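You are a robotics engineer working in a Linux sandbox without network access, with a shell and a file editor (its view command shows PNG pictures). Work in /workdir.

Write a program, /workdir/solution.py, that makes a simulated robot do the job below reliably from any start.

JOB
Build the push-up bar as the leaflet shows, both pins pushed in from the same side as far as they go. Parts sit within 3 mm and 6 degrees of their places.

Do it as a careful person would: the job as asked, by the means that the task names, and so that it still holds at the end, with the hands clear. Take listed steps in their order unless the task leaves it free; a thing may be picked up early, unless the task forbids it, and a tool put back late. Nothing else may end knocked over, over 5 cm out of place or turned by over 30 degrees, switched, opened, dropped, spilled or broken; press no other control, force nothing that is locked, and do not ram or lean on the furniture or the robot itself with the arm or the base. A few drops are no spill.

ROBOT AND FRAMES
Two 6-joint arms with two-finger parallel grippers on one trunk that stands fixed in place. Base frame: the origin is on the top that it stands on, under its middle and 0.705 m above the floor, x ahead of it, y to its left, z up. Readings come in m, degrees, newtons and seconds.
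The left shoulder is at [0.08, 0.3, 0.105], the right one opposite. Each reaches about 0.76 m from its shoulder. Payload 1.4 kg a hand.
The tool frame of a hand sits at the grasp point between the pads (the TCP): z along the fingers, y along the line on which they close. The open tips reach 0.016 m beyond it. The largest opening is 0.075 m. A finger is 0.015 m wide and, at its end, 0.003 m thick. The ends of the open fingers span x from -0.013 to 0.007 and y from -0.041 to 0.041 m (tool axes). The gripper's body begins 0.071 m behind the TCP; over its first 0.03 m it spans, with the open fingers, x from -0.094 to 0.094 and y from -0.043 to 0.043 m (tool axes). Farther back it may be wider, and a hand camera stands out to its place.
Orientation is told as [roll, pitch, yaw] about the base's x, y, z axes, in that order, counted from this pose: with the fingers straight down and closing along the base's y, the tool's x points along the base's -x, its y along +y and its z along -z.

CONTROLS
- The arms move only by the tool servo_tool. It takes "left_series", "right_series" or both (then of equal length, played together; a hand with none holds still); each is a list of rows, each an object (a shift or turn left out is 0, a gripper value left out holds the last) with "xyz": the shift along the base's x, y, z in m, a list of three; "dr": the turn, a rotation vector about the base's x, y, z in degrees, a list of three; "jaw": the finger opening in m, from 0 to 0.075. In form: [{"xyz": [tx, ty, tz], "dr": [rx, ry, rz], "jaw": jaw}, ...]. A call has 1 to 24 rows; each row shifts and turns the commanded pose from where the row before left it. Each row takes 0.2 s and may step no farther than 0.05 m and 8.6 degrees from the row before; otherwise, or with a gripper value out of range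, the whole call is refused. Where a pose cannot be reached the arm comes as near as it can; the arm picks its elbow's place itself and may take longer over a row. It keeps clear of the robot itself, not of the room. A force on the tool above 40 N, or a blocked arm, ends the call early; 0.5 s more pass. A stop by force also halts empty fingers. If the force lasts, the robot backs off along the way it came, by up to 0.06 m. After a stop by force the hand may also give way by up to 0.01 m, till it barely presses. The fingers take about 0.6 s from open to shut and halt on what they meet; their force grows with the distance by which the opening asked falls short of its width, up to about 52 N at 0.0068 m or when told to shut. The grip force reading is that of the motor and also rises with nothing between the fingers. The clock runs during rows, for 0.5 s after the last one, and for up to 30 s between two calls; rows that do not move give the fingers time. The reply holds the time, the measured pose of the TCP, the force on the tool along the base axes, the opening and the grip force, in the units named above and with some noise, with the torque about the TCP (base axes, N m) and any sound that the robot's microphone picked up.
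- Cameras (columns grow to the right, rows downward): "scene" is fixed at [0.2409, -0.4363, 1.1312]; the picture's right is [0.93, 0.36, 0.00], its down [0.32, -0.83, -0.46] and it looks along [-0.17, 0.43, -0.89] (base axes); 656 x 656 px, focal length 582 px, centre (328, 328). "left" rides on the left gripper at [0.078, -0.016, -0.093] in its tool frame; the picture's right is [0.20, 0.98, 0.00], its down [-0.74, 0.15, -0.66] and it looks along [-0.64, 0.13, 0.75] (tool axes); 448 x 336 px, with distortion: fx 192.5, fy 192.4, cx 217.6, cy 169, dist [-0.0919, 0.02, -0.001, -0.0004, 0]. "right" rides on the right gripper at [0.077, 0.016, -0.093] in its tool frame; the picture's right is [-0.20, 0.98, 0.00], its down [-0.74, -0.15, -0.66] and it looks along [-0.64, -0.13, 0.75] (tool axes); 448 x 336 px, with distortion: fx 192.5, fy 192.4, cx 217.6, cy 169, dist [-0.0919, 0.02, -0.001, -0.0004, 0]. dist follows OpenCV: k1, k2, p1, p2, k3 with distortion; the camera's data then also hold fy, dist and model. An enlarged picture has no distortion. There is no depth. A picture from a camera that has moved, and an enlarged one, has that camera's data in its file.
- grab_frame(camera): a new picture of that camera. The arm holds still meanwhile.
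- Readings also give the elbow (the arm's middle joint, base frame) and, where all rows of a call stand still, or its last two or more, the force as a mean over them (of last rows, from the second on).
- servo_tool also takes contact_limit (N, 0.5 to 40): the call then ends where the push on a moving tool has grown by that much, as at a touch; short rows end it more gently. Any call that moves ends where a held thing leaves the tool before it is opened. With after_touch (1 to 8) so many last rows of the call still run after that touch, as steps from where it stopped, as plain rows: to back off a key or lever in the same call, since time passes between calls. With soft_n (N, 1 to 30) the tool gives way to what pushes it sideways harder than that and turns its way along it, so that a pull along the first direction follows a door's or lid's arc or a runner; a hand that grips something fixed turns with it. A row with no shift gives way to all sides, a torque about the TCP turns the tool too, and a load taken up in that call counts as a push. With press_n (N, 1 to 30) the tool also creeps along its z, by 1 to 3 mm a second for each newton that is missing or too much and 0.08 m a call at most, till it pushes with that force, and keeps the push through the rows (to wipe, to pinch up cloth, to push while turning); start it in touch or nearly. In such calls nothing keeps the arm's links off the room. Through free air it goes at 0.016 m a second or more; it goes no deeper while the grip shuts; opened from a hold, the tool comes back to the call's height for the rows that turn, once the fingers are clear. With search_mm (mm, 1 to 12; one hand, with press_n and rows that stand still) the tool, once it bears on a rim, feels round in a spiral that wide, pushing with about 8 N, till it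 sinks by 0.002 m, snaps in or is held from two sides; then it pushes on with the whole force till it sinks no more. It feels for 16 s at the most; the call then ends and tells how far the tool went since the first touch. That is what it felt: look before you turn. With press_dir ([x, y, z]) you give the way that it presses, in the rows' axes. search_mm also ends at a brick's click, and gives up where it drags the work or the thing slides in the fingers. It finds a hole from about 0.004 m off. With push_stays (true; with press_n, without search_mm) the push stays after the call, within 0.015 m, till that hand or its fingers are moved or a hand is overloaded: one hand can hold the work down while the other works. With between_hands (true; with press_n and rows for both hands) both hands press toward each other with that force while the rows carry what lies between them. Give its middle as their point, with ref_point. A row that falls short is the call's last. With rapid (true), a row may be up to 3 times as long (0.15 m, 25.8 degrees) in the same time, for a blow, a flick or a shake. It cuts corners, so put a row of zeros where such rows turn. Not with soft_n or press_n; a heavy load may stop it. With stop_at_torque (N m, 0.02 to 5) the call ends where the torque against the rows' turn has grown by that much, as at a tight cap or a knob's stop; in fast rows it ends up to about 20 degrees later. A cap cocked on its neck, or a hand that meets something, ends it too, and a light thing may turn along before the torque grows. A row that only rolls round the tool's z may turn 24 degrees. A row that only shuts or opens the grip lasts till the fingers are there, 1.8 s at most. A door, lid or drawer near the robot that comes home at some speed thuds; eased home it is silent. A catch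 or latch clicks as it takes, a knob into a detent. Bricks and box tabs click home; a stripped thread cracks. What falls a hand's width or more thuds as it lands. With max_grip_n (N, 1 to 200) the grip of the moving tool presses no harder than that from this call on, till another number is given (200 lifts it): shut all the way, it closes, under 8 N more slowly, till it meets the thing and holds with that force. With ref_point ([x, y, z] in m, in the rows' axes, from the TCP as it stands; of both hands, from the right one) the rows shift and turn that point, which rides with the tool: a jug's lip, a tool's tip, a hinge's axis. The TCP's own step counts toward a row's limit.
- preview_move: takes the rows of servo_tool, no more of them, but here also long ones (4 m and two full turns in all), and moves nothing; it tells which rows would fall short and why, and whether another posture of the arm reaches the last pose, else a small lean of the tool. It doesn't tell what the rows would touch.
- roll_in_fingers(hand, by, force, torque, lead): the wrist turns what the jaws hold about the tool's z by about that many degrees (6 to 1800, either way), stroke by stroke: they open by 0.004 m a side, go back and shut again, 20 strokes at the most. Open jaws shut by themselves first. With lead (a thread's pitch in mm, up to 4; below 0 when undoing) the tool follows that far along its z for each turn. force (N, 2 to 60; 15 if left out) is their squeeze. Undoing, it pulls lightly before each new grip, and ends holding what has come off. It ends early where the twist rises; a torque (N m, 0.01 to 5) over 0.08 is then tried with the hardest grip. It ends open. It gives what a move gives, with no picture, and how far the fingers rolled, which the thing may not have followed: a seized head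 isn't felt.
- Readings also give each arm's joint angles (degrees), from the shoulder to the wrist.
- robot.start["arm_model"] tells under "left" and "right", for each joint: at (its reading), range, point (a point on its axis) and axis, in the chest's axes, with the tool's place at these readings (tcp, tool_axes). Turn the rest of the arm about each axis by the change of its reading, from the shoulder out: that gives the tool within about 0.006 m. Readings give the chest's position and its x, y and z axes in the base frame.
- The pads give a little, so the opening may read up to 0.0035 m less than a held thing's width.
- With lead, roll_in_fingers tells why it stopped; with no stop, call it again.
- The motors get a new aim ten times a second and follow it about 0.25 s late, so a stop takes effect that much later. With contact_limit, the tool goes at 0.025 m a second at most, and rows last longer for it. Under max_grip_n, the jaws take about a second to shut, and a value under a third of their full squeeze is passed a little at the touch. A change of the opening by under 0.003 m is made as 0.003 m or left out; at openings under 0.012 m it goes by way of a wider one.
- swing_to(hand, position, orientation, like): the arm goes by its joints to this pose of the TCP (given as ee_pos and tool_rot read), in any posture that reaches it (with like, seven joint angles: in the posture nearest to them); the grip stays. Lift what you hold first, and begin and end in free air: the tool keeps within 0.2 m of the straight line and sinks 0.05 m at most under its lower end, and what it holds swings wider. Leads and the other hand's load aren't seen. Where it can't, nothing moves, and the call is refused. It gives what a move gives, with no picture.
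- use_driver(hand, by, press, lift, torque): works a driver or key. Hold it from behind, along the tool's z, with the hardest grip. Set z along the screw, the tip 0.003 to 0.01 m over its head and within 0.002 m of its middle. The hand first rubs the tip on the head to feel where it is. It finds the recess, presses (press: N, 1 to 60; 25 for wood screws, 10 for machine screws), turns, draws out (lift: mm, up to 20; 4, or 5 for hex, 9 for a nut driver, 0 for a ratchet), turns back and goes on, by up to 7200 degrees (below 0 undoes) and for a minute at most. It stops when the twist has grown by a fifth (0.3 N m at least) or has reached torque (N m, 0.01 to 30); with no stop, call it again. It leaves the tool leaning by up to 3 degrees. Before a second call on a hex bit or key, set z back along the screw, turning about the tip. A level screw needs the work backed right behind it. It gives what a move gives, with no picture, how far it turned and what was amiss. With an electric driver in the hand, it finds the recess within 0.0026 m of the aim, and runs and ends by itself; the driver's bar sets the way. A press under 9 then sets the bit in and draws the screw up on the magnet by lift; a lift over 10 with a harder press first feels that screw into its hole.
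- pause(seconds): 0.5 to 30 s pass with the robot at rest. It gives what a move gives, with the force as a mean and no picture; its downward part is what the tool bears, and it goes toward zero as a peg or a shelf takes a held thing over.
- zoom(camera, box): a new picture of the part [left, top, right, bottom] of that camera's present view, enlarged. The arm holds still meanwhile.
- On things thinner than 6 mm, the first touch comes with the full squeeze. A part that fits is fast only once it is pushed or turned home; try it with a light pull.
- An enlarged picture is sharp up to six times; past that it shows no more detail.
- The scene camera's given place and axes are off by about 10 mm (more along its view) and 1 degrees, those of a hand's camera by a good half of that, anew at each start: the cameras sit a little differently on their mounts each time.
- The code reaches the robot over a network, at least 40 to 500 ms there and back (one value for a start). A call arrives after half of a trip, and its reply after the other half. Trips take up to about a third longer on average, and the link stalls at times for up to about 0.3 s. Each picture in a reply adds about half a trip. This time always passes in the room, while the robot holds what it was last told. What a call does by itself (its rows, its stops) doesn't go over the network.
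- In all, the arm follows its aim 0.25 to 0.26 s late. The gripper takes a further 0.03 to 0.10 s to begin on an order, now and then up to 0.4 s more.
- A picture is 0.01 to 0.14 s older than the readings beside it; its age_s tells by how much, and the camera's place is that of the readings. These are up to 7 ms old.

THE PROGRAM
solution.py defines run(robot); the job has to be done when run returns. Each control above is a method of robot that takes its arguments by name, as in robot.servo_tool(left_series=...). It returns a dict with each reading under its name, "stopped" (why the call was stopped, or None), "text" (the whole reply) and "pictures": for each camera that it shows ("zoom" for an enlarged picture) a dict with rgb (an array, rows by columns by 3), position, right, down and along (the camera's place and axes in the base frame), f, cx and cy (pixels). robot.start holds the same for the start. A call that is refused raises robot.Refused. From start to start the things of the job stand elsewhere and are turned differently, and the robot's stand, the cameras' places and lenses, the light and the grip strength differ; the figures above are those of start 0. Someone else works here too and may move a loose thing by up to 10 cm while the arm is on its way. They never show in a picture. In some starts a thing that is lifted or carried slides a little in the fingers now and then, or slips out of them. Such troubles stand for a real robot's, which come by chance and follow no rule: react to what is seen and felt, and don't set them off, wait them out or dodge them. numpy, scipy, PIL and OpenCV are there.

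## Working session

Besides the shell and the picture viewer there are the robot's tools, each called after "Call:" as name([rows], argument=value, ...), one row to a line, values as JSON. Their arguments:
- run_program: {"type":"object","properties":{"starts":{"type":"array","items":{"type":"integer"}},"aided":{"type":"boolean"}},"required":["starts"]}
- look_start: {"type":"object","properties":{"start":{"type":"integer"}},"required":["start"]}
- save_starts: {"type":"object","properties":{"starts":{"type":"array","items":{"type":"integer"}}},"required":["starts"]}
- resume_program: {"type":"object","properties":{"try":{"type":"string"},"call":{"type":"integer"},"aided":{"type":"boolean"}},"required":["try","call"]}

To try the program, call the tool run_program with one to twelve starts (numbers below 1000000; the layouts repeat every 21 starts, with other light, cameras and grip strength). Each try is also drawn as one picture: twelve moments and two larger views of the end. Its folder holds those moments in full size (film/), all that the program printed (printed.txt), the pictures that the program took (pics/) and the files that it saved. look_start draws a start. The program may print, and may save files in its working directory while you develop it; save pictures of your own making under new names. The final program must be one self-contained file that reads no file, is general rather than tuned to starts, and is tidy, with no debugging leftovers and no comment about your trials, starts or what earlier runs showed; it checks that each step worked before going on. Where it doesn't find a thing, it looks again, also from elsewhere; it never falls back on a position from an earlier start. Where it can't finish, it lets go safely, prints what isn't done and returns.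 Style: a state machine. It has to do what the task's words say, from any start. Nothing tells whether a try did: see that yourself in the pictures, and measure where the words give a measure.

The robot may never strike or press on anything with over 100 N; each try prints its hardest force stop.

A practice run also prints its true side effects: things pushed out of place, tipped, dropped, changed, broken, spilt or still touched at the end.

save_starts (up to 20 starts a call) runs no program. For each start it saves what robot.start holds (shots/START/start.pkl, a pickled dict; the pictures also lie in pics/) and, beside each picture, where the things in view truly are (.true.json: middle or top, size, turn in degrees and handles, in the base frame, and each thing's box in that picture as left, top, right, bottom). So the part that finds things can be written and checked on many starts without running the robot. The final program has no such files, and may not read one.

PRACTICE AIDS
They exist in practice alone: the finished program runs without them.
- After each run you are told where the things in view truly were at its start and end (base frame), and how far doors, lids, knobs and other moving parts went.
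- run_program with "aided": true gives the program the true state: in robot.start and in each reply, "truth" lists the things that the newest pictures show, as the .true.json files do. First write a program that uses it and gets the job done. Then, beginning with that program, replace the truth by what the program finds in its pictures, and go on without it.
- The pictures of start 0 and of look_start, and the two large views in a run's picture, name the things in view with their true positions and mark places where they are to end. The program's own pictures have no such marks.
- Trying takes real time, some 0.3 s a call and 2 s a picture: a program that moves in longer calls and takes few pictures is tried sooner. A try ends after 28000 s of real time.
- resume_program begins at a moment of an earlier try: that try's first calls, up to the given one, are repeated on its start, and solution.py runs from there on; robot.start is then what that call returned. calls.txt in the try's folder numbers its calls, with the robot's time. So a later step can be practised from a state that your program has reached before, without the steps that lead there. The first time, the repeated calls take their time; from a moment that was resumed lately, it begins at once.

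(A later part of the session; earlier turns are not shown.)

```bash
cd /workdir && ls && wc -l src/*.py && cat mk.sh && cat src/head.py src/kin.py src/shapes.py src/kinds.py
```

```text
mk.sh
old
pics
runs
shots
solution.py
src
start0
tmp
  180 src/arm.py
   38 src/dev.py
   55 src/devrun.py
   34 src/e4.py
   29 src/e5.py
   79 src/find.py
   21 src/head.py
  260 src/job.py
  133 src/kin.py
   83 src/kinds.py
  157 src/plan.py
  286 src/shapes.py
  193 src/vis.py
  210 src/world.py
    8 src/x1.py
   12 src/x2.py
 1778 total
#!/bin/bash
# mk.sh [checkpoint] [extra.py]
cd /workdir/src; (cat head.py kin.py shapes.py kinds.py vis.py find.py arm.py world.py plan.py job.py dev.py devrun.py; echo "RESUME='${1:+/workdir/$1}'"; [ -n "$2" ] && cat $2) > ../solution.py; cd ..; python -c "import solution"
"""Builds the push-up bar: two uprights into the sole, the grip bar into their forks,
then both locking pins from one side.

Every thing has a model whose edges are fitted to the pictures of the scene camera and the
hand cameras. A planner picks grasps that the arm can reach both where a part lies and where
it belongs. The state machine at the end of the file works through the leaflet's steps.
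"""
import enum
import itertools
import math
from dataclasses import dataclass, field

import cv2
import numpy as np
from scipy.spatial import ConvexHull
from scipy.spatial.transform import Rotation


class Setback(Exception):
    """A step has not gone as planned."""


# ---------------------------------------------------------------- geometry

EX, EY, EZ = np.eye(3)


def unit(v):
    v = np.asarray(v, float)
    return v / np.linalg.norm(v)


def rot(vector):
    """Rotation matrix of a rotation vector in radians."""
    return cv2.Rodrigues(np.array(vector, float).reshape(3, 1))[0]


def turn(axis, degrees):
    return rot(axis * math.radians(degrees))


def rotvec(matrix):
    return Rotation.from_matrix(matrix).as_rotvec()


def pose(position=(0, 0, 0), rotation=None):
    out = np.eye(4)
    out[:3, 3] = position
    if rotation is not None:
        out[:3, :3] = rotation
    return out


def inv(t):
    return pose(-t[:3, :3].T @ t[:3, 3], t[:3, :3].T)


def apply(t, points):
    return np.asarray(points, float) @ t[:3, :3].T + t[:3, 3]


def shifted(t, shift):
    return pose(t[:3, 3] + shift, t[:3, :3])


def nudged(t, twist):
    """A pose moved by a shift and a turn in its own axes."""
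    return t @ pose(twist[:3], rot(twist[3:]))


def twist_to(a, b):
    step = inv(a) @ b
    return np.r_[step[:3, 3], rotvec(step[:3, :3])]


def gap(a, b):
    """Distance in m and angle in degrees between two poses."""
    twist = twist_to(a, b)
    return np.linalg.norm(twist[:3]), math.degrees(np.linalg.norm(twist[3:]))


def between(a, b, share):
    return nudged(a, share * twist_to(a, b))


def spread(mm, degrees):
    """Covariance of a pose from its standard deviations, one or three of each kind."""
    return np.diag(np.r_[np.ones(3) * mm / 1000, np.ones(3) * np.radians(degrees)] ** 2 + 1e-12)


# -------------------------------------------------------------- kinematics

TOOL_DOWN = np.diag([-1.0, 1.0, -1.0])
JOINT_LOW = np.array([-148.0, -88, 2, -88, 2, -118])
JOINT_HIGH = np.array([173.0, 118, 175, 88, 178, 118])
UPPER_ARM, FOREARM, FOREARM_RISE, WRIST_LINK = 0.264, 0.245, 0.06, 0.074
SHOULDER_OUT, SHOULDER_UP = 0.02, 0.105
WRIST_TO_TCP = np.array([0.044, 0.0, 0.1662])
SIDE = {"left": 1.0, "right": -1.0}


def arm_foot(hand):
    return np.array([0.06, 0.3 * SIDE[hand], 0.0])


def links(hand, q):
    """Poses of the foot, the upper arm, the forearm, the wrist link and the tool."""
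    s = SIDE[hand]
    foot = pose(arm_foot(hand), turn(EZ, -s * q[0]))
    upper = foot @ pose([SHOULDER_OUT, 0, SHOULDER_UP], turn(EY, q[1]))
    fore = upper @ pose([0, 0, UPPER_ARM], turn(EY, q[2] - 90))
    wrist = fore @ pose([FOREARM, 0, FOREARM_RISE], turn(EY, q[3] - 90))
    roll = turn(EX, s * (q[4] - 90)) @ turn(EZ, s * q[5]) @ TOOL_DOWN
    return foot, upper, fore, wrist, wrist @ pose(roll @ WRIST_TO_TCP - WRIST_LINK * EZ, roll)


def forward(hand, q):
    return links(hand, q)[-1]


def inverse(hand, tool):
    """Joint angles for a tool pose (elbow up), or None beyond the arm's length."""
    s = SIDE[hand]
    wrist = tool[:3, 3] - tool[:3, :3] @ WRIST_TO_TCP - arm_foot(hand)
    bearing = math.degrees(math.atan2(wrist[1], wrist[0]))
    r = turn(EZ, -bearing) @ tool[:3, :3] @ TOOL_DOWN
    pitch = math.atan2(r[0, 2], r[2, 2])
    roll = -math.asin(max(-1.0, min(1.0, r[1, 2])))
    spin = math.atan2(r[1, 0], r[1, 1])
    out = math.hypot(wrist[0], wrist[1]) + WRIST_LINK * math.sin(pitch) - SHOULDER_OUT
    up = wrist[2] + WRIST_LINK * math.cos(pitch) - SHOULDER_UP
    lower = math.hypot(FOREARM, FOREARM_RISE)
    cosine = (out * out + up * up - UPPER_ARM ** 2 - lower ** 2) / (2 * UPPER_ARM * lower)
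    if abs(cosine) >= 1:
        return None
    bend = math.acos(cosine)
    q2 = math.atan2(out, up) - math.atan2(lower * math.sin(bend), UPPER_ARM + lower * cosine)
    q3 = bend + math.atan2(FOREARM_RISE, FOREARM)
    q4 = pitch - q2 - q3 + math.pi
    return np.array([-s * bearing, *np.degrees([q2, q3, q4]),
                     90 + s * math.degrees(roll), s * math.degrees(spin)])


def joint_margin(q):
    """Degrees left to the nearest joint stop, or to a stretched elbow."""
    if q is None:
        return -90.0
    return float(min((q - JOINT_LOW).min(), (JOINT_HIGH - q).min(), (q[2] - 20) / 2))


def read_tool(reply, hand):
    rotation = Rotation.from_euler("xyz", reply[hand + "_tool_rot"], degrees=True).as_matrix()
    return pose(reply[hand + "_ee_pos"], rotation @ TOOL_DOWN)


# ------------------------------------------------------------------ shapes

def rectangle(length, width):
    return np.array([[-1, -1], [1, -1], [1, 1], [-1, 1]]) * [length / 2, width / 2]


def circle(radius, count=20):
    angles = np.arange(count) * 2 * math.pi / count
    return radius * np.c_[np.cos(angles), np.sin(angles)]


def rounded(length, width, radius, count=4):
    angles = np.linspace(0, math.pi / 2, count + 1)
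    centres = rectangle(length - 2 * radius, width - 2 * radius)
    return np.vstack([c + radius * np.c_[np.cos(angles + k), np.sin(angles + k)]
                      for k, c in zip(np.radians([180, 270, 0, 90]), centres)])


def level(outline, z):
    return np.c_[outline, np.full(len(outline), z)]


def corners(xs, ys, zs):
    return np.array(list(itertools.product(xs, ys, zs)), float)


def rod(a, b, radius):
    """Corners of an eight-sided rod from a to b."""
    across = np.linalg.svd([np.subtract(b, a)])[2][1:]
    return np.vstack([end + circle(radius * 1.05, 8) @ across for end in (a, b)])


class Shape:
    """Edges that can show in a picture, and convex solids that hide or block other things.
    An edge marked as smooth shows only where it is part of the silhouette."""

    def __init__(self, margin=-0.0002):
        self.margin = margin
        self.edges, self.solids, self.hulls = np.zeros((0, 13)), [], []

    def edge(self, a, b, face1, face2, smooth=False):
        self.edges = np.vstack([self.edges, [*a, *b, *face1, *face2, smooth]])

    def solid(self, points):
        planes = ConvexHull(points).equations
        self.solids.append(planes[np.unique(planes.round(6), axis=0, return_index=True)[1]])
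        self.hulls.append(np.array(points, float))
        return self

    def prism(self, outline, low, high, frame=np.eye(4), caps=(0, 1), smooth=False):
        """The edges of an anticlockwise outline in the frame's x-y plane, drawn out along its z."""
        ring = [apply(frame, level(outline, z)) for z in (low, high)]
        axis = frame[:3, 2]
        sides = [unit(np.cross(b - a, axis)) for a, b in zip(ring[0], np.roll(ring[0], -1, 0))]
        for i, side in enumerate(sides):
            self.edge(ring[0][i], ring[1][i], sides[i - 1], side, smooth)
            for cap in caps:
                after = ring[cap][(i + 1) % len(sides)]
                self.edge(ring[cap][i], after, side, axis * (2 * cap - 1), smooth)
        return self

    def block(self, size, low, high, at=(0, 0), caps=(0, 1)):
        outline = rectangle(*size) + at
        self.prism(outline, low, high, caps=caps)
        return self.solid(np.vstack([level(outline, low), level(outline, high)]))

    def lathe(self, profile, frame=np.eye(4), rims=None, count=36):
        """A convex profile of (radius, z), from low to high, turned about the frame's z."""
        rings = [apply(frame, level(circle(r, count), z)) for r, z in profile]
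        steps = np.diff([(0, profile[0][1]), *profile, (0, profile[-1][1])], axis=0)
        outward = circle(1, 2 * count)[1::2]
        faces = [level(dz * outward, -dr) @ frame[:3, :3].T / math.hypot(dr, dz) for dr, dz in steps]
        for k, ring in enumerate(rings):
            for i in range(count):
                self.edge(ring[i], ring[(i + 1) % count], faces[k][i], faces[k + 1][i],
                          rims is not None and k not in rims)
                if k:
                    self.edge(rings[k - 1][i], ring[i], faces[k][i - 1], faces[k][i], True)
        return self.solid(np.vstack([ring[::2] for ring in rings]))

    def loft(self, sections):
        """The silhouette of a body through four-cornered sections; the first is its tip."""
        for k, (a, b) in enumerate(zip(sections, sections[1:])):
            middle, faces = (a.mean(0) + b.mean(0)) / 2, []
            for i, j in zip(range(4), (1, 2, 3, 0)):
                face = unit(np.cross(a[j] - b[i], b[j] - a[i]))
                faces.append(face * np.sign(face @ ((a[i] + a[j] + b[i] + b[j]) / 4 - middle)))
            for i in range(4):
                self.edge(a[i], b[i], faces[i - 1], faces[i], True)
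                if k == 0:
                    self.edge(a[i], a[(i + 1) % 4], faces[i], EZ, True)
            self.solid(np.vstack([a, b]))
        return self

    def opening(self, outline, frame):
        """The rim of a hole in the face whose outward normal is the frame's z."""
        ring = apply(frame, level(outline, 0))
        for a, b in zip(ring, np.roll(ring, -1, 0)):
            self.edge(a, b, frame[:3, 2], frame[:3, 2])
        return self


class Body:
    """A thing or camera, placed relative to its parent (none: the base frame)."""

    def __init__(self, name, shape=None, local=None, parent=None):
        self.name, self.shape, self.parent = name, shape, parent
        self.local = np.eye(4) if local is None else local

    @property
    def pose(self):
        return self.local if self.parent is None else self.parent.pose @ self.local

    def place(self, where, parent=None):
        self.parent = parent
        self.local = where if parent is None else inv(parent.pose) @ where

    def chain(self):
        return [self] + (self.parent.chain() if self.parent else [])

    def cloud(self):
        return apply(self.pose, np.vstack(self.shape.hulls))


class Solids:
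    """The solids of some bodies as they stand, in the base frame."""

    def __init__(self, bodies):
        self.planes, self.owners, balls = [], [], []
        for body in bodies:
            where = body.pose
            for planes, hull in zip(body.shape.solids, body.shape.hulls):
                normals = planes[:, :3] @ where[:3, :3].T
                self.planes.append(np.c_[normals, planes[:, 3] - normals @ where[:3, 3]])
                self.owners.append(body)
                middle = hull.mean(0)
                balls.append([*apply(where, middle), np.linalg.norm(hull - middle, axis=1).max()])
        self.balls, self.stack = np.array(balls), np.vstack(self.planes)
        self.firsts = np.cumsum([0] + [len(planes) for planes in self.planes[:-1]])

    def distance(self, points):
        """At least how far each point is from the nearest solid."""
        heights = self.stack[:, :3] @ points.T + self.stack[:, 3:]
        return np.maximum.reduceat(heights, self.firsts).min(0)

    def hide(self, camera, points, owner=None):
        """Which points of the owner lie behind or in a solid, seen from the camera."""
        eye, hidden = camera.pose[:3, 3], np.zeros(len(points), bool)
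        rays, centres = points - eye, self.balls[:, :3] - eye
        lengths, along = np.maximum((rays * rays).sum(1), 1e-12), centres @ rays.T
        share = np.clip(along / lengths, 0, 1)
        apart = (centres * centres).sum(1)[:, None] - 2 * share * along + share * share * lengths
        close = apart < (self.balls[:, 3:] + 0.005) ** 2
        for k in np.flatnonzero(close.any(1)):
            near, planes, body = np.flatnonzero(close[k] & ~hidden), self.planes[k], self.owners[k]
            if body is not camera and len(near):
                margin = -0.0002 if body is owner else body.shape.margin
                height = planes[:, :3] @ eye + planes[:, 3] - margin
                slope = rays[near] @ planes[:, :3].T
                cut = -height / np.where(np.abs(slope) < 1e-12, 1e-12, slope)
                enter = np.where(slope < -1e-12, cut, 0).max(1)
                leave = np.where(slope >= -1e-12, cut, 1).min(1)
                hidden[near] = np.maximum(enter, 0) < np.minimum(leave, 1)
        return hidden


# ------------------------------------------------------- things of the job

ALONG_X = pose(rotation=np.array([EY, EZ, EX]).T)
SOLE_HEIGHT, SOCKET_X, TENON = 0.024, 0.105, 0.016
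UPRIGHT_HALF, UPRIGHT_TOP, HOLE_Z = 0.025, 0.1, 0.078
BAR_RADIUS, PIN_RADIUS, PIN_HEAD, PIN_SHAFT = 0.018, 0.009, 0.018, 0.056
TRAY_FLOOR, RACK_TOP = 0.004, 0.02
SOCKET = rectangle(0.021, 0.031)


def facing_y(side, y, x, z):
    return pose([x, side * y, z], turn(EX, -90 * side))


def sole_shape():
    """Origin in the middle of the top face. It stands on low feet."""
    shape = Shape().block((0.27, 0.1), 0.003 - SOLE_HEIGHT, 0)
    for end in (-1, 1):
        shape.opening(SOCKET, pose([end * SOCKET_X, 0, 0]))
    return shape


def upright_shape():
    """Origin in the middle of the shoulder, the slot along x."""
    half, xs = 0.0249, (-0.0149, 0.0149)
    cheek = [(half, 0.0942), (0.0221, 0.0998), (0.011, 0.0998), (0.0075, 0.0942), (0.0075, 0.0602)]
    outline = np.array([(-half, 0), (half, 0), *cheek, *[(-y, z) for y, z in cheek[::-1]]])
    shape = Shape().prism(outline, *xs, ALONG_X).solid(corners(xs, (-half, half), (0, 0.0602)))
    for side in (-1, 1):
        section = cheek[:4] + [(0.0075, 0.05), (half, 0.05)]
        shape.solid([[x, side * y, z] for x in xs for y, z in section])
        shape.opening(circle(0.0048), facing_y(side, half, 0, HOLE_Z))
    return shape.block((0.0198, 0.0298), -TENON, 0, caps=(0,))


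def bar_shape():
    """Origin in the middle, the length along x, the holes along y."""
    shape = Shape().lathe([(0.0179, -0.0886), (0.0179, 0.0886)], ALONG_X)
    for end in (-1, 1):
        shape.block((0.031, 0.0135), -BAR_RADIUS, BAR_RADIUS, at=(end * 0.1045, 0))
        for side in (-1, 1):
            shape.opening(circle(0.0053), facing_y(side, 0.00675, end * SOCKET_X, 0))
    return shape


def pin_shape():
    """Origin under the head, the shaft along -z."""
    head = [(0.008, 0), (PIN_RADIUS, 0.001), (PIN_RADIUS, PIN_HEAD - 0.002), (0.007, PIN_HEAD)]
    shaft = [(0.0016, -PIN_SHAFT), (0.004, 0.0024 - PIN_SHAFT), (0.004, 0)]
    return Shape().lathe(head, rims=(1, 2)).lathe(shaft, rims=(1,))


def tray_shape():
    """Origin on the table under the middle; with the rack, the pin holders and the bar's clips."""
    shape = Shape().prism(rounded(0.301, 0.22, 0.0215), 0.002, 0.011, smooth=True)
    shape.solid(corners((-0.14, 0.14), (-0.1, 0.1), (0, TRAY_FLOOR)))
    shape.block((0.12, 0.054), TRAY_FLOOR, RACK_TOP, at=(-0.07, 0.055))
    for x in (-0.105, -0.035):
        shape.opening(rectangle(0.022, 0.032), pose([x, 0.055, RACK_TOP]))
    for x in (0.04, 0.105):
        shape.lathe([(0.012, TRAY_FLOOR), (0.012, 0.028)], pose([x, 0.055, 0]))
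        shape.opening(circle(0.0068), pose([x, 0.055, 0.028]))
    for s in (-1, 1):
        shape.solid(corners((-0.135, 0.135), (s * 0.105, s * 0.109), (0.003, 0.01)))
        shape.solid(corners((s * 0.145, s * 0.149), (-0.095, 0.095), (0.003, 0.01)))
        for y in (-0.0655, -0.0445):
            shape.solid(corners((s * 0.097, s * 0.113), (y - 0.003, y + 0.003), (TRAY_FLOOR, 0.018)))
    return shape


# ----------------------------------------------------------- robot's shape

def stand_shape():
    """The arms' base plates and the camera pole, in the base frame."""
    shape = Shape(margin=0.003)
    for hand in SIDE:
        plate = rounded(0.07, 0.2, 0.007, 1) + arm_foot(hand)[:2]
        shape.prism(plate, 0, 0.002, smooth=True)
    shape.solid(rod((0, 0, 0), (0, 0, 0.045), 0.052)).solid(rod((0, 0, 0), (0, 0, 0.1), 0.036))
    return shape.solid(rod((0, 0, 0), (0, 0, 0.8), 0.021)).solid(rod((0, 0, 0.7), (0, 0, 0.85), 0.06))


def link_shapes():
    """Foot, upper arm, forearm and wrist link, each in the frame that links() gives."""
    sets = [
        [rod((0, 0, 0.003), (0, 0, 0.07), 0.038), rod((0.02, -0.04, 0.105), (0.02, 0.04, 0.105), 0.04)],
        [corners((-0.035, 0.035), (-0.04, 0.04), (0, UPPER_ARM + 0.04))],
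        [corners((-0.04, 0.07), (-0.045, 0.045), (-0.03, 0.09)),
         corners((0.05, FOREARM + 0.03), (-0.033, 0.033), (0.03, 0.09))],
        [corners((-0.03, 0.035), (-0.035, 0.035), (-0.06, 0.03)),
         rod((0.03, 0, -WRIST_LINK), (0.085, 0, -WRIST_LINK), 0.03)],
    ]
    shapes = [Shape(margin=0.012) for _ in sets]
    for shape, solids in zip(shapes, sets):
        for points in solids:
            shape.solid(points)
    return shapes


def palm_shape():
    shape = Shape(margin=0.005).solid(corners((-0.094, 0.012), (-0.043, 0.043), (-0.09, -0.06)))
    shape.solid(rod((-0.044, 0, -0.085), (-0.044, 0, -0.18), 0.03))
    return shape.solid(rod((-0.02, 0, -0.125), (0.06, 0, -0.12), 0.008))


def finger_sections(side):
    """Cross sections of a finger from its tip back, with its pad in the plane y = 0."""
    table = [(0.016, 0.0057, -0.0047, 0.0029, 0.0026), (0.0, 0.0068, -0.0184, 0.0047, 0.006),
             (-0.02, 0.0085, -0.0316, 0.0087, 0.0118), (-0.04, 0.0089, -0.0453, 0.0168, 0.02),
             (-0.052, 0.01, -0.092, 0.028, 0.028), (-0.07, 0.01, -0.092, 0.032, 0.032)]
    return np.array([[(front, 0, z), (front, side * thick, z), (back, side * stout, z), (back, 0, z)]
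                     for z, front, back, thick, stout in table])


def finger_shape(side):
    sections = finger_sections(side)
    shape = Shape(margin=0.002).loft(sections[:4])
    return shape.solid(np.vstack(sections[3:5])).solid(np.vstack(sections[4:]))


# ------------------------------------------------------------------- kinds

@dataclass
class Grasp:
    pose: np.ndarray        # of the tool, in the part's frame
    width: float
    cost: float


@dataclass
class Kind:
    """What is known about a sort of thing before it is seen."""
    name: str
    shape: Shape
    tint: tuple             # log red/green, log blue/green and log brightness, then their tolerances
    restings: list          # poses in which it can lie on a top, but for a turn about z
    twins: list = field(default_factory=lambda: [np.eye(4)])    # poses in which it looks the same
    grasps: list = field(default_factory=list)


def spin(axis, degrees):
    return pose(rotation=turn(axis, degrees))


def nearest_twin(kind, where, like):
    """Of the poses that look the same as where, the one turned least from like."""
    return max((where @ twin for twin in kind.twins), key=lambda t: (t[:3, :3] * like[:3, :3]).sum())


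def leaning_grasp(point, degrees, reach=0.0, frame=np.eye(4)):
    """A tool that closes along the frame's y on a point which lies reach beyond its TCP,
    with the frame's -z that many degrees from the fingers toward the camera."""
    return frame @ pose(point, turn(EY, -degrees) @ TOOL_DOWN) @ pose([0, 0, -reach])


def upright_kind():
    grasps = []
    for lean in range(-135, 136, 9):
        cost = min(0.5, abs(lean - 27) / 90)
        height = 0.07 if abs(lean) < 90 else 0.03
        grasps.append(Grasp(leaning_grasp((0, 0, height), lean), 0.05, cost))
        grasps.append(Grasp(leaning_grasp((0, 0, 0.05), lean, 0.006), 0.05, cost + 0.1))
        if lean % 2 and abs(lean) > 25:
            grasps.append(Grasp(leaning_grasp((0, 0, 0.05), lean, 0, spin(EZ, 90)), 0.03, cost + 0.2))
    restings = [pose([0, 0, 0.015], turn(EY, 90)), pose([0, 0, UPRIGHT_HALF], turn(EX, 90)),
                pose([0, 0, TENON]), pose([0, 0, UPRIGHT_TOP], turn(EX, 180))]
    return Kind("upright", upright_shape(), (0.19, -0.38, 0.35, 0.1, 0.15, 0.4), restings,
                [spin(EZ, 0), spin(EZ, 180)], grasps)


def bar_kind():
    grasps = [Grasp(leaning_grasp((x, 0, 0), lean, 0.003, spin(EX, roll)), 2 * BAR_RADIUS,
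                    abs(lean) / 120 + abs(roll) / 400 + abs(x + 0.01) * 5)
              for x in (-0.02, 0.02) for roll in range(-90, 90, 10) for lean in range(-36, 37, 12)]
    restings = [pose([0, 0, BAR_RADIUS], turn(EX, roll)) for roll in (0, 45, 90, 135)]
    return Kind("grip bar", bar_shape(), (0.33, -0.26, -0.25, 0.1, 0.1, 0.35), restings,
                [spin(EZ, a) @ spin(EX, b) for a in (0, 180) for b in (0, 180)], grasps)


def pin_kind():
    leans = [-110, -100, -90, -75, -60, -52, -45, 0, 45, 52, 60, 75, 83, 90, 97, 104, 111, 118]
    grasps = [Grasp(leaning_grasp((0, 0, 0.012), lean, 0.009), 2 * PIN_RADIUS, abs(lean) / 300)
              for lean in leans]
    restings = [pose([0, 0, PIN_RADIUS], turn(EY, 85)), pose([0, 0, PIN_HEAD], turn(EY, 180))]
    return Kind("pin", pin_shape(), (0.95, -0.1, -0.5, 0.3, 0.25, 0.6), restings,
                [spin(EZ, a) for a in range(0, 360, 10)], grasps)


def sole_kind():
    return Kind("sole", sole_shape(), (0.0, 0.02, -0.5, 0.14, 0.14, 0.45), [pose([0, 0, SOLE_HEIGHT])],
                [spin(EZ, 0), spin(EZ, 180)])


def tray_kind():
    return Kind("tray", tray_shape(), (-0.3, 0.25, -0.2, 0.2, 0.17, 0.5), [np.eye(4)])


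class Thing(Body):
    def __init__(self, kind, local=None, parent=None):
        super().__init__(kind.name, kind.shape, local, parent)
        self.kind = kind
```

```bash
cd /workdir && cat src/vis.py src/find.py
```

```text
# ---------------------------------------------------------------- pictures

FAINT = 3.0


def camera_pose(data):
    axes = np.array([data["right"], data["down"], data["along"]], float).T
    return pose(data["position"], Rotation.from_matrix(axes).as_matrix())


def project(camera, f, centre, points):
    """Pixels and depths of points in the base frame."""
    local = apply(inv(camera.pose), points)
    depth = np.maximum(local[..., 2], 1e-3)
    return local[..., :2] * (f / depth[..., None]) + centre, local[..., 2]


def doubled(normals):
    """Directions with their angles doubled, so that opposite ones are alike."""
    return np.c_[normals[:, 0] ** 2 - normals[:, 1] ** 2, 2 * normals[:, 0] * normals[:, 1]]


class Picture:
    def __init__(self, data, camera):
        self.camera, self.rgb = camera, np.asarray(data["rgb"])
        self.f, self.centre = data["f"], np.array([data["cx"], data["cy"]]) - 0.5
        self.size = np.array(self.rgb.shape[1::-1])
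        self.tone = cv2.GaussianBlur(np.sqrt(self.rgb.astype(np.float32) + 12) * 20, (0, 0), 0.8)
        self.fields = {}

    def project(self, points):
        return project(self.camera, self.f, self.centre, points)

    def shows(self, points, solids, owner=None):
        pixels, depth = self.project(points)
        shown = ((pixels > 3) & (pixels < self.size - 4)).all(-1) & (depth > 0.02)
        if shown.any():
            shown[shown] = ~solids.hide(self.camera, points[shown], owner)
        return shown

    def sample(self, pixels):
        pixels = pixels.astype(np.float32)
        return cv2.remap(self.tone, pixels[..., 0], pixels[..., 1], cv2.INTER_LINEAR,
                         borderMode=cv2.BORDER_REPLICATE)

    def outline(self, body, solids, spacing=5.0, whole=False):
        """Points along the visible edges of a body, and their directions, in its own frame.
        With whole, also those beyond the picture's border."""
        edges, where = body.shape.edges, body.pose
        sight = apply(inv(where), self.camera.pose[:3, 3]) - (edges[:, :3] + edges[:, 3:6]) / 2
        sight /= np.linalg.norm(sight, axis=1)[:, None]
        one, two = (edges[:, 6:9] * sight).sum(1), (edges[:, 9:12] * sight).sum(1)
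        edges = edges[np.where(edges[:, 12] > 0, one * two < 0, np.maximum(one, two) > 0.08)]
        a, b = edges[:, :3], edges[:, 3:6]
        lengths = np.linalg.norm(self.project(apply(where, b))[0] - self.project(apply(where, a))[0], axis=1)
        counts = np.diff(np.round(np.r_[0, np.cumsum(np.minimum(lengths, 3000) / spacing)])).astype(int)
        which = np.repeat(np.arange(len(edges)), counts)
        share = (np.arange(len(which)) - np.repeat(np.cumsum(counts) - counts, counts) + 0.5) / counts[which]
        points, ways = a[which] + share[:, None] * (b - a)[which], (b - a)[which]
        placed = apply(where, points)
        keep = ~solids.hide(self.camera, placed, body) if whole else self.shows(placed, solids, body)
        return points[keep], ways[keep] / np.linalg.norm(ways[keep], axis=1)[:, None]

    def normals(self, body, points, ways):
        where = body.pose
        pixels = self.project(apply(where, points))[0]
        along = self.project(apply(where, points + 1e-4 * ways))[0] - pixels
        along /= np.maximum(np.linalg.norm(along, axis=1), 1e-9)[:, None]
        return pixels, np.c_[-along[:, 1], along[:, 0]]

    def edges_near(self, pixels, normals, reach):
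        """For each pixel, the offset along its normal to the likeliest edge, and its contrast."""
        span, pitch = math.ceil(reach) + 2, 0.5 if reach < 8 else 1.0
        steps = np.arange(-span, span + 0.1, pitch)
        line = pixels[:, None] + steps[None, :, None] * normals[:, None]
        side = 1.5 * np.c_[normals[:, 1], -normals[:, 0]][:, None]
        profile = (self.sample(line) + self.sample(line + side) + self.sample(line - side)) / 3
        slope = np.linalg.norm(profile[:, 2:] - profile[:, :-2], axis=2) / (2 * pitch)
        left, mid, right, steps = slope[:, :-2], slope[:, 1:-1], slope[:, 2:], steps[2:-2]
        score = ((mid >= left) & (mid > right)) * mid / (mid + 12) * np.exp(-(steps / reach) ** 2)
        row, best = np.arange(len(pixels)), score.argmax(1)
        left, mid, right = left[row, best], mid[row, best], right[row, best]
        fine = np.clip(0.5 * (right - left) / np.maximum(2 * mid - left - right, 1e-6), -1, 1)
        return steps[best] + pitch * fine, np.where(score[row, best] > 0, mid, 0)

    def field(self, shrink):
        """Direction (as a doubled angle) and strength of the edges, in a smaller picture."""
        if shrink not in self.fields:
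            small = cv2.resize(self.tone, None, fx=1 / shrink, fy=1 / shrink, interpolation=cv2.INTER_AREA)
            small = cv2.GaussianBlur(small, (0, 0), 0.7)
            gx, gy = cv2.Scharr(small, -1, 1, 0) / 32, cv2.Scharr(small, -1, 0, 1) / 32
            xx, yy, xy = (gx * gx).sum(2), (gy * gy).sum(2), (gx * gy).sum(2)
            power = xx + yy + 1e-6
            scale = np.sqrt(power) / (np.sqrt(power) + 12) / power
            self.fields[shrink] = np.dstack([xx - yy, 2 * xy]) * scale[..., None]
        return self.fields[shrink]

    def best_shift(self, bodies, solids, reach, shrink=None):
        """The shift in pixels that lays the bodies' edges best on the picture's, and its score."""
        shrink = shrink or max(1, round(reach / 16))
        found = [self.normals(body, *self.outline(body, solids, 3 * shrink)) for body in bodies]
        pixels, normals = (np.vstack(part) for part in zip(*found))
        if len(pixels) < 8:
            return np.zeros(2), 0.0
        span = math.ceil(reach / shrink)
        field = np.pad(self.field(shrink), ((span + 1, span + 1), (span + 1, span + 1), (0, 0)))
        cells = np.round((pixels + 0.5) / shrink - 0.5).astype(int) + 1
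        votes = np.zeros((2 * span + 1,) * 2)
        for (u, v), direction in zip(cells, doubled(normals)):
            votes += field[v:v + 2 * span + 1, u:u + 2 * span + 1] @ direction
        grid = np.arange(-span, span + 1)
        votes *= (1 - 0.1 * (grid[:, None] ** 2 + grid[None] ** 2) / span ** 2) / len(cells)
        v, u = np.unravel_index(votes.argmax(), votes.shape)
        return np.array([grid[u], grid[v]]) * shrink, float(votes[v, u])


def fit(pictures, bodies, free, blockers, reaches=(12, 8, 6, 4, 3, 2, 2), priors=None, spacing=5.0):
    """Moves the free bodies until the edges of the bodies lie on edges of the pictures.
    free maps a body to its covariance about its prior pose; the new covariances are returned."""
    order = list(free)
    priors = priors or {body: body.local for body in order}
    stiffness = np.zeros((6 * len(order),) * 2)
    for k, body in enumerate(order):
        stiffness[6 * k:6 * k + 6, 6 * k:6 * k + 6] = np.linalg.inv(free[body])
    for round_, reach in enumerate(reaches):
        if round_ % 2 == 0:
            solids = Solids(blockers)
            samples = [(p, body, *p.outline(body, solids, spacing)) for p in pictures for body in bodies]
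        matches = []
        for picture, body, points, ways in samples:
            if len(points):
                pixels, normals = picture.normals(body, points, ways)
                offset, contrast = picture.edges_near(pixels, normals, reach)
                weight = (contrast > FAINT) * contrast / (contrast + 10)
                matches.append((picture, body, points, pixels + offset[:, None] * normals, normals, weight))
        for _ in range(2):
            off = np.concatenate([twist_to(priors[body], body.local) for body in order])
            matrix, pull = stiffness.copy(), -stiffness @ off
            for picture, body, points, targets, normals, weight in matches:
                rows, miss = sensitivity(picture, body, points, targets, normals, order)
                trust = weight / (1 + (miss / (0.3 * reach)) ** 2) ** 2 / (0.6 * reach) ** 2
                matrix += rows.T @ (rows * trust[:, None])
                pull += rows.T @ (miss * trust)
            for body, step in zip(order, np.linalg.solve(matrix, pull).reshape(-1, 6)):
                body.local = nudged(body.local, step)
    covariance = np.linalg.inv(matrix)
    return {body: covariance[6 * k:6 * k + 6, 6 * k:6 * k + 6] for k, body in enumerate(order)}


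def sensitivity(picture, body, points, targets, normals, order):
    """How edge points move along their normals as the free bodies move, and how far they miss."""
    world = apply(body.pose, points)
    pixels, depth = picture.project(world)
    grade = np.c_[normals * picture.f, -((pixels - picture.centre) * normals).sum(1)]
    grade = (grade / np.maximum(depth, 0.01)[:, None]) @ picture.camera.pose[:3, :3].T
    rows = np.zeros((len(world), 6 * len(order)))
    for sign, chain in ((1, body.chain()), (-1, picture.camera.chain())):
        for link in chain:
            if link in order:
                k, where = 6 * order.index(link), link.pose
                rows[:, k:k + 3] += sign * grade @ where[:3, :3]
                rows[:, k + 3:k + 6] += sign * np.cross(world - where[:3, 3], grade) @ where[:3, :3]
    return rows, ((targets - pixels) * normals).sum(1)


def snap(picture, body, doubt, bodies, solids):
    """Moves a body across the picture, or turns it if it carries the camera, as far as its
    covariance allows and to where the edges of the bodies suit best."""
    camera, where = picture.camera.pose, body.pose
    carrier = body in picture.camera.chain()
    seen = [other for other in bodies if (body in other.chain()) != carrier]
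    if seen:
        distance = max(0.05, min(np.linalg.norm(other.cloud().mean(0) - camera[:3, 3]) for other in seen))
        angle = math.sqrt(np.trace(doubt[:3, :3]) / distance ** 2 + carrier * np.trace(doubt[3:, 3:]))
        across, down = picture.best_shift(seen, solids, np.clip(1.7 * angle * picture.f, 8, 100))[0] / picture.f
        if carrier:
            body.place(nudged(camera, [0, 0, 0, down, -across, 0]) @ inv(camera) @ where, body.parent)
        else:
            body.place(shifted(where, camera[:3, :2] @ [across, down] * distance), body.parent)


def support(pictures, bodies, blockers):
    """The share of the bodies' visible edge points that lie on an edge, and their number."""
    solids, good, total = Solids(blockers), 0.0, 0
    for picture, body in itertools.product(pictures, bodies):
        points, ways = picture.outline(body, solids)
        if len(points):
            offset, contrast = picture.edges_near(*picture.normals(body, points, ways), 3)
            good += (np.exp(-(offset / 1.3) ** 4) * np.clip(contrast / 3 - 0.7, 0, 1)).sum()
            total += len(points)
    return good / max(total, 1), total


# ------------------------------------------------------------------ finding

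def likeness(colours, kind):
    """How well colours suit a kind of thing, from 0 to 1."""
    red, green, blue = np.moveaxis(np.log(colours.astype(np.float32) + 4), -1, 0)
    tint = np.stack([red - green, blue - green, green - math.log(128)], -1)
    return np.exp(-0.5 * (((tint - kind.tint[:3]) / kind.tint[3:]) ** 2).sum(-1))


def inner_points(thing):
    """Points within the first solid of a thing, where its colour shows."""
    hull = thing.shape.hulls[0]
    return np.random.default_rng(0).dirichlet(np.full(len(hull), 2.5 / len(hull)), 24) @ hull


def colour_match(picture, thing, blockers):
    points = apply(thing.pose, inner_points(thing))
    points = points[picture.shows(points, Solids([body for body in blockers if body is not thing]))]
    if not len(points):
        return 0.0
    u, v = np.round(picture.project(points)[0]).astype(int).T
    return float(likeness(picture.rgb[v, u], thing.kind).mean())


def search_field(picture, kind, shrink, covers):
    """Edge directions and colour likeness, blank where other bodies cover the view."""
    edges = picture.field(shrink)
    colours = cv2.resize(picture.rgb, edges.shape[1::-1], interpolation=cv2.INTER_AREA)
    open_view = np.ones(edges.shape[:2], np.uint8)
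    for body in covers:
        for hull in body.shape.hulls if body is not picture.camera else []:
            pixels, depth = picture.project(apply(body.pose, hull))
            if depth.min() > 0.01:
                cv2.fillConvexPoly(open_view, cv2.convexHull((pixels / shrink).astype(np.int32)), 0)
    field = np.dstack([edges, likeness(colours, kind)]) * open_view[..., None]
    return np.pad(field, ((1, 1), (1, 1), (0, 0))).astype(np.float32)


def propose(picture, thing, centre, radius, ground, covers, count=6):
    """The likeliest resting poses of a thing within a radius of a point, best first.
    ground gives the height of the surface under points."""
    probe = Body(thing.name, thing.shape)
    size = np.linalg.norm(probe.cloud()[:, :2], axis=1).max().clip(0.05)
    pixel = np.linalg.norm(picture.camera.pose[:3, 3] - [*centre[:2], 0]) / picture.f
    shrink = max(1, round(max(radius / 90, size / 40) / pixel))
    field, step = search_field(picture, thing.kind, shrink, covers), 1.3 * shrink * pixel
    marks = np.arange(-radius, radius, step)
    spots = corners(marks, marks, [0])
    spots = spots[np.hypot(*spots[:, :2].T) < radius] + [*centre[:2], 0]
    spots[:, 2] = ground(spots)

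    def votes(at, points):
        pixels = picture.project(at[:, None] + points)[0]
        cells = np.clip((pixels + 0.5) / shrink + 1, 0, np.array(field.shape[1::-1]) - 1).astype(int)
        return field[cells[..., 1], cells[..., 0]]

    patch = corners(*[np.linspace(-size / 3, size / 3, 4)] * 2, [0.01])
    spots = spots[votes(spots, patch)[..., 2].max(1) > 0.25]
    found, inside = [], inner_points(thing)
    yaws = np.arange(0, 360, math.degrees(1.5 * step / size)) if len(spots) else []
    for resting, yaw in itertools.product(thing.kind.restings, yaws):
        lying = spin(EZ, yaw) @ resting
        probe.local = shifted(lying, spots.mean(0))
        points, ways = picture.outline(probe, Solids([probe]), size / pixel / 6, whole=True)
        direction = doubled(picture.normals(probe, points, ways)[1])
        score = np.einsum("spc,pc->s", votes(spots, apply(lying, points))[..., :2], direction) / len(points)
        best = np.argsort(-score)[:len(spots) // 30 + 5]
        score = score[best] + 0.4 * votes(spots[best], apply(lying, inside))[..., 2].mean(1)
        found.append((score.max(), shifted(lying, spots[best[score.argmax()]])))
    chosen = []
    for _, where in sorted(found, key=lambda item: -item[0]):
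        if all(distance > 0.01 or angle > 12 for distance, angle in
               (gap(where, nearest_twin(thing.kind, other, where)) for other in chosen)):
            chosen.append(where)
        if len(chosen) == count:
            break
    return chosen
```

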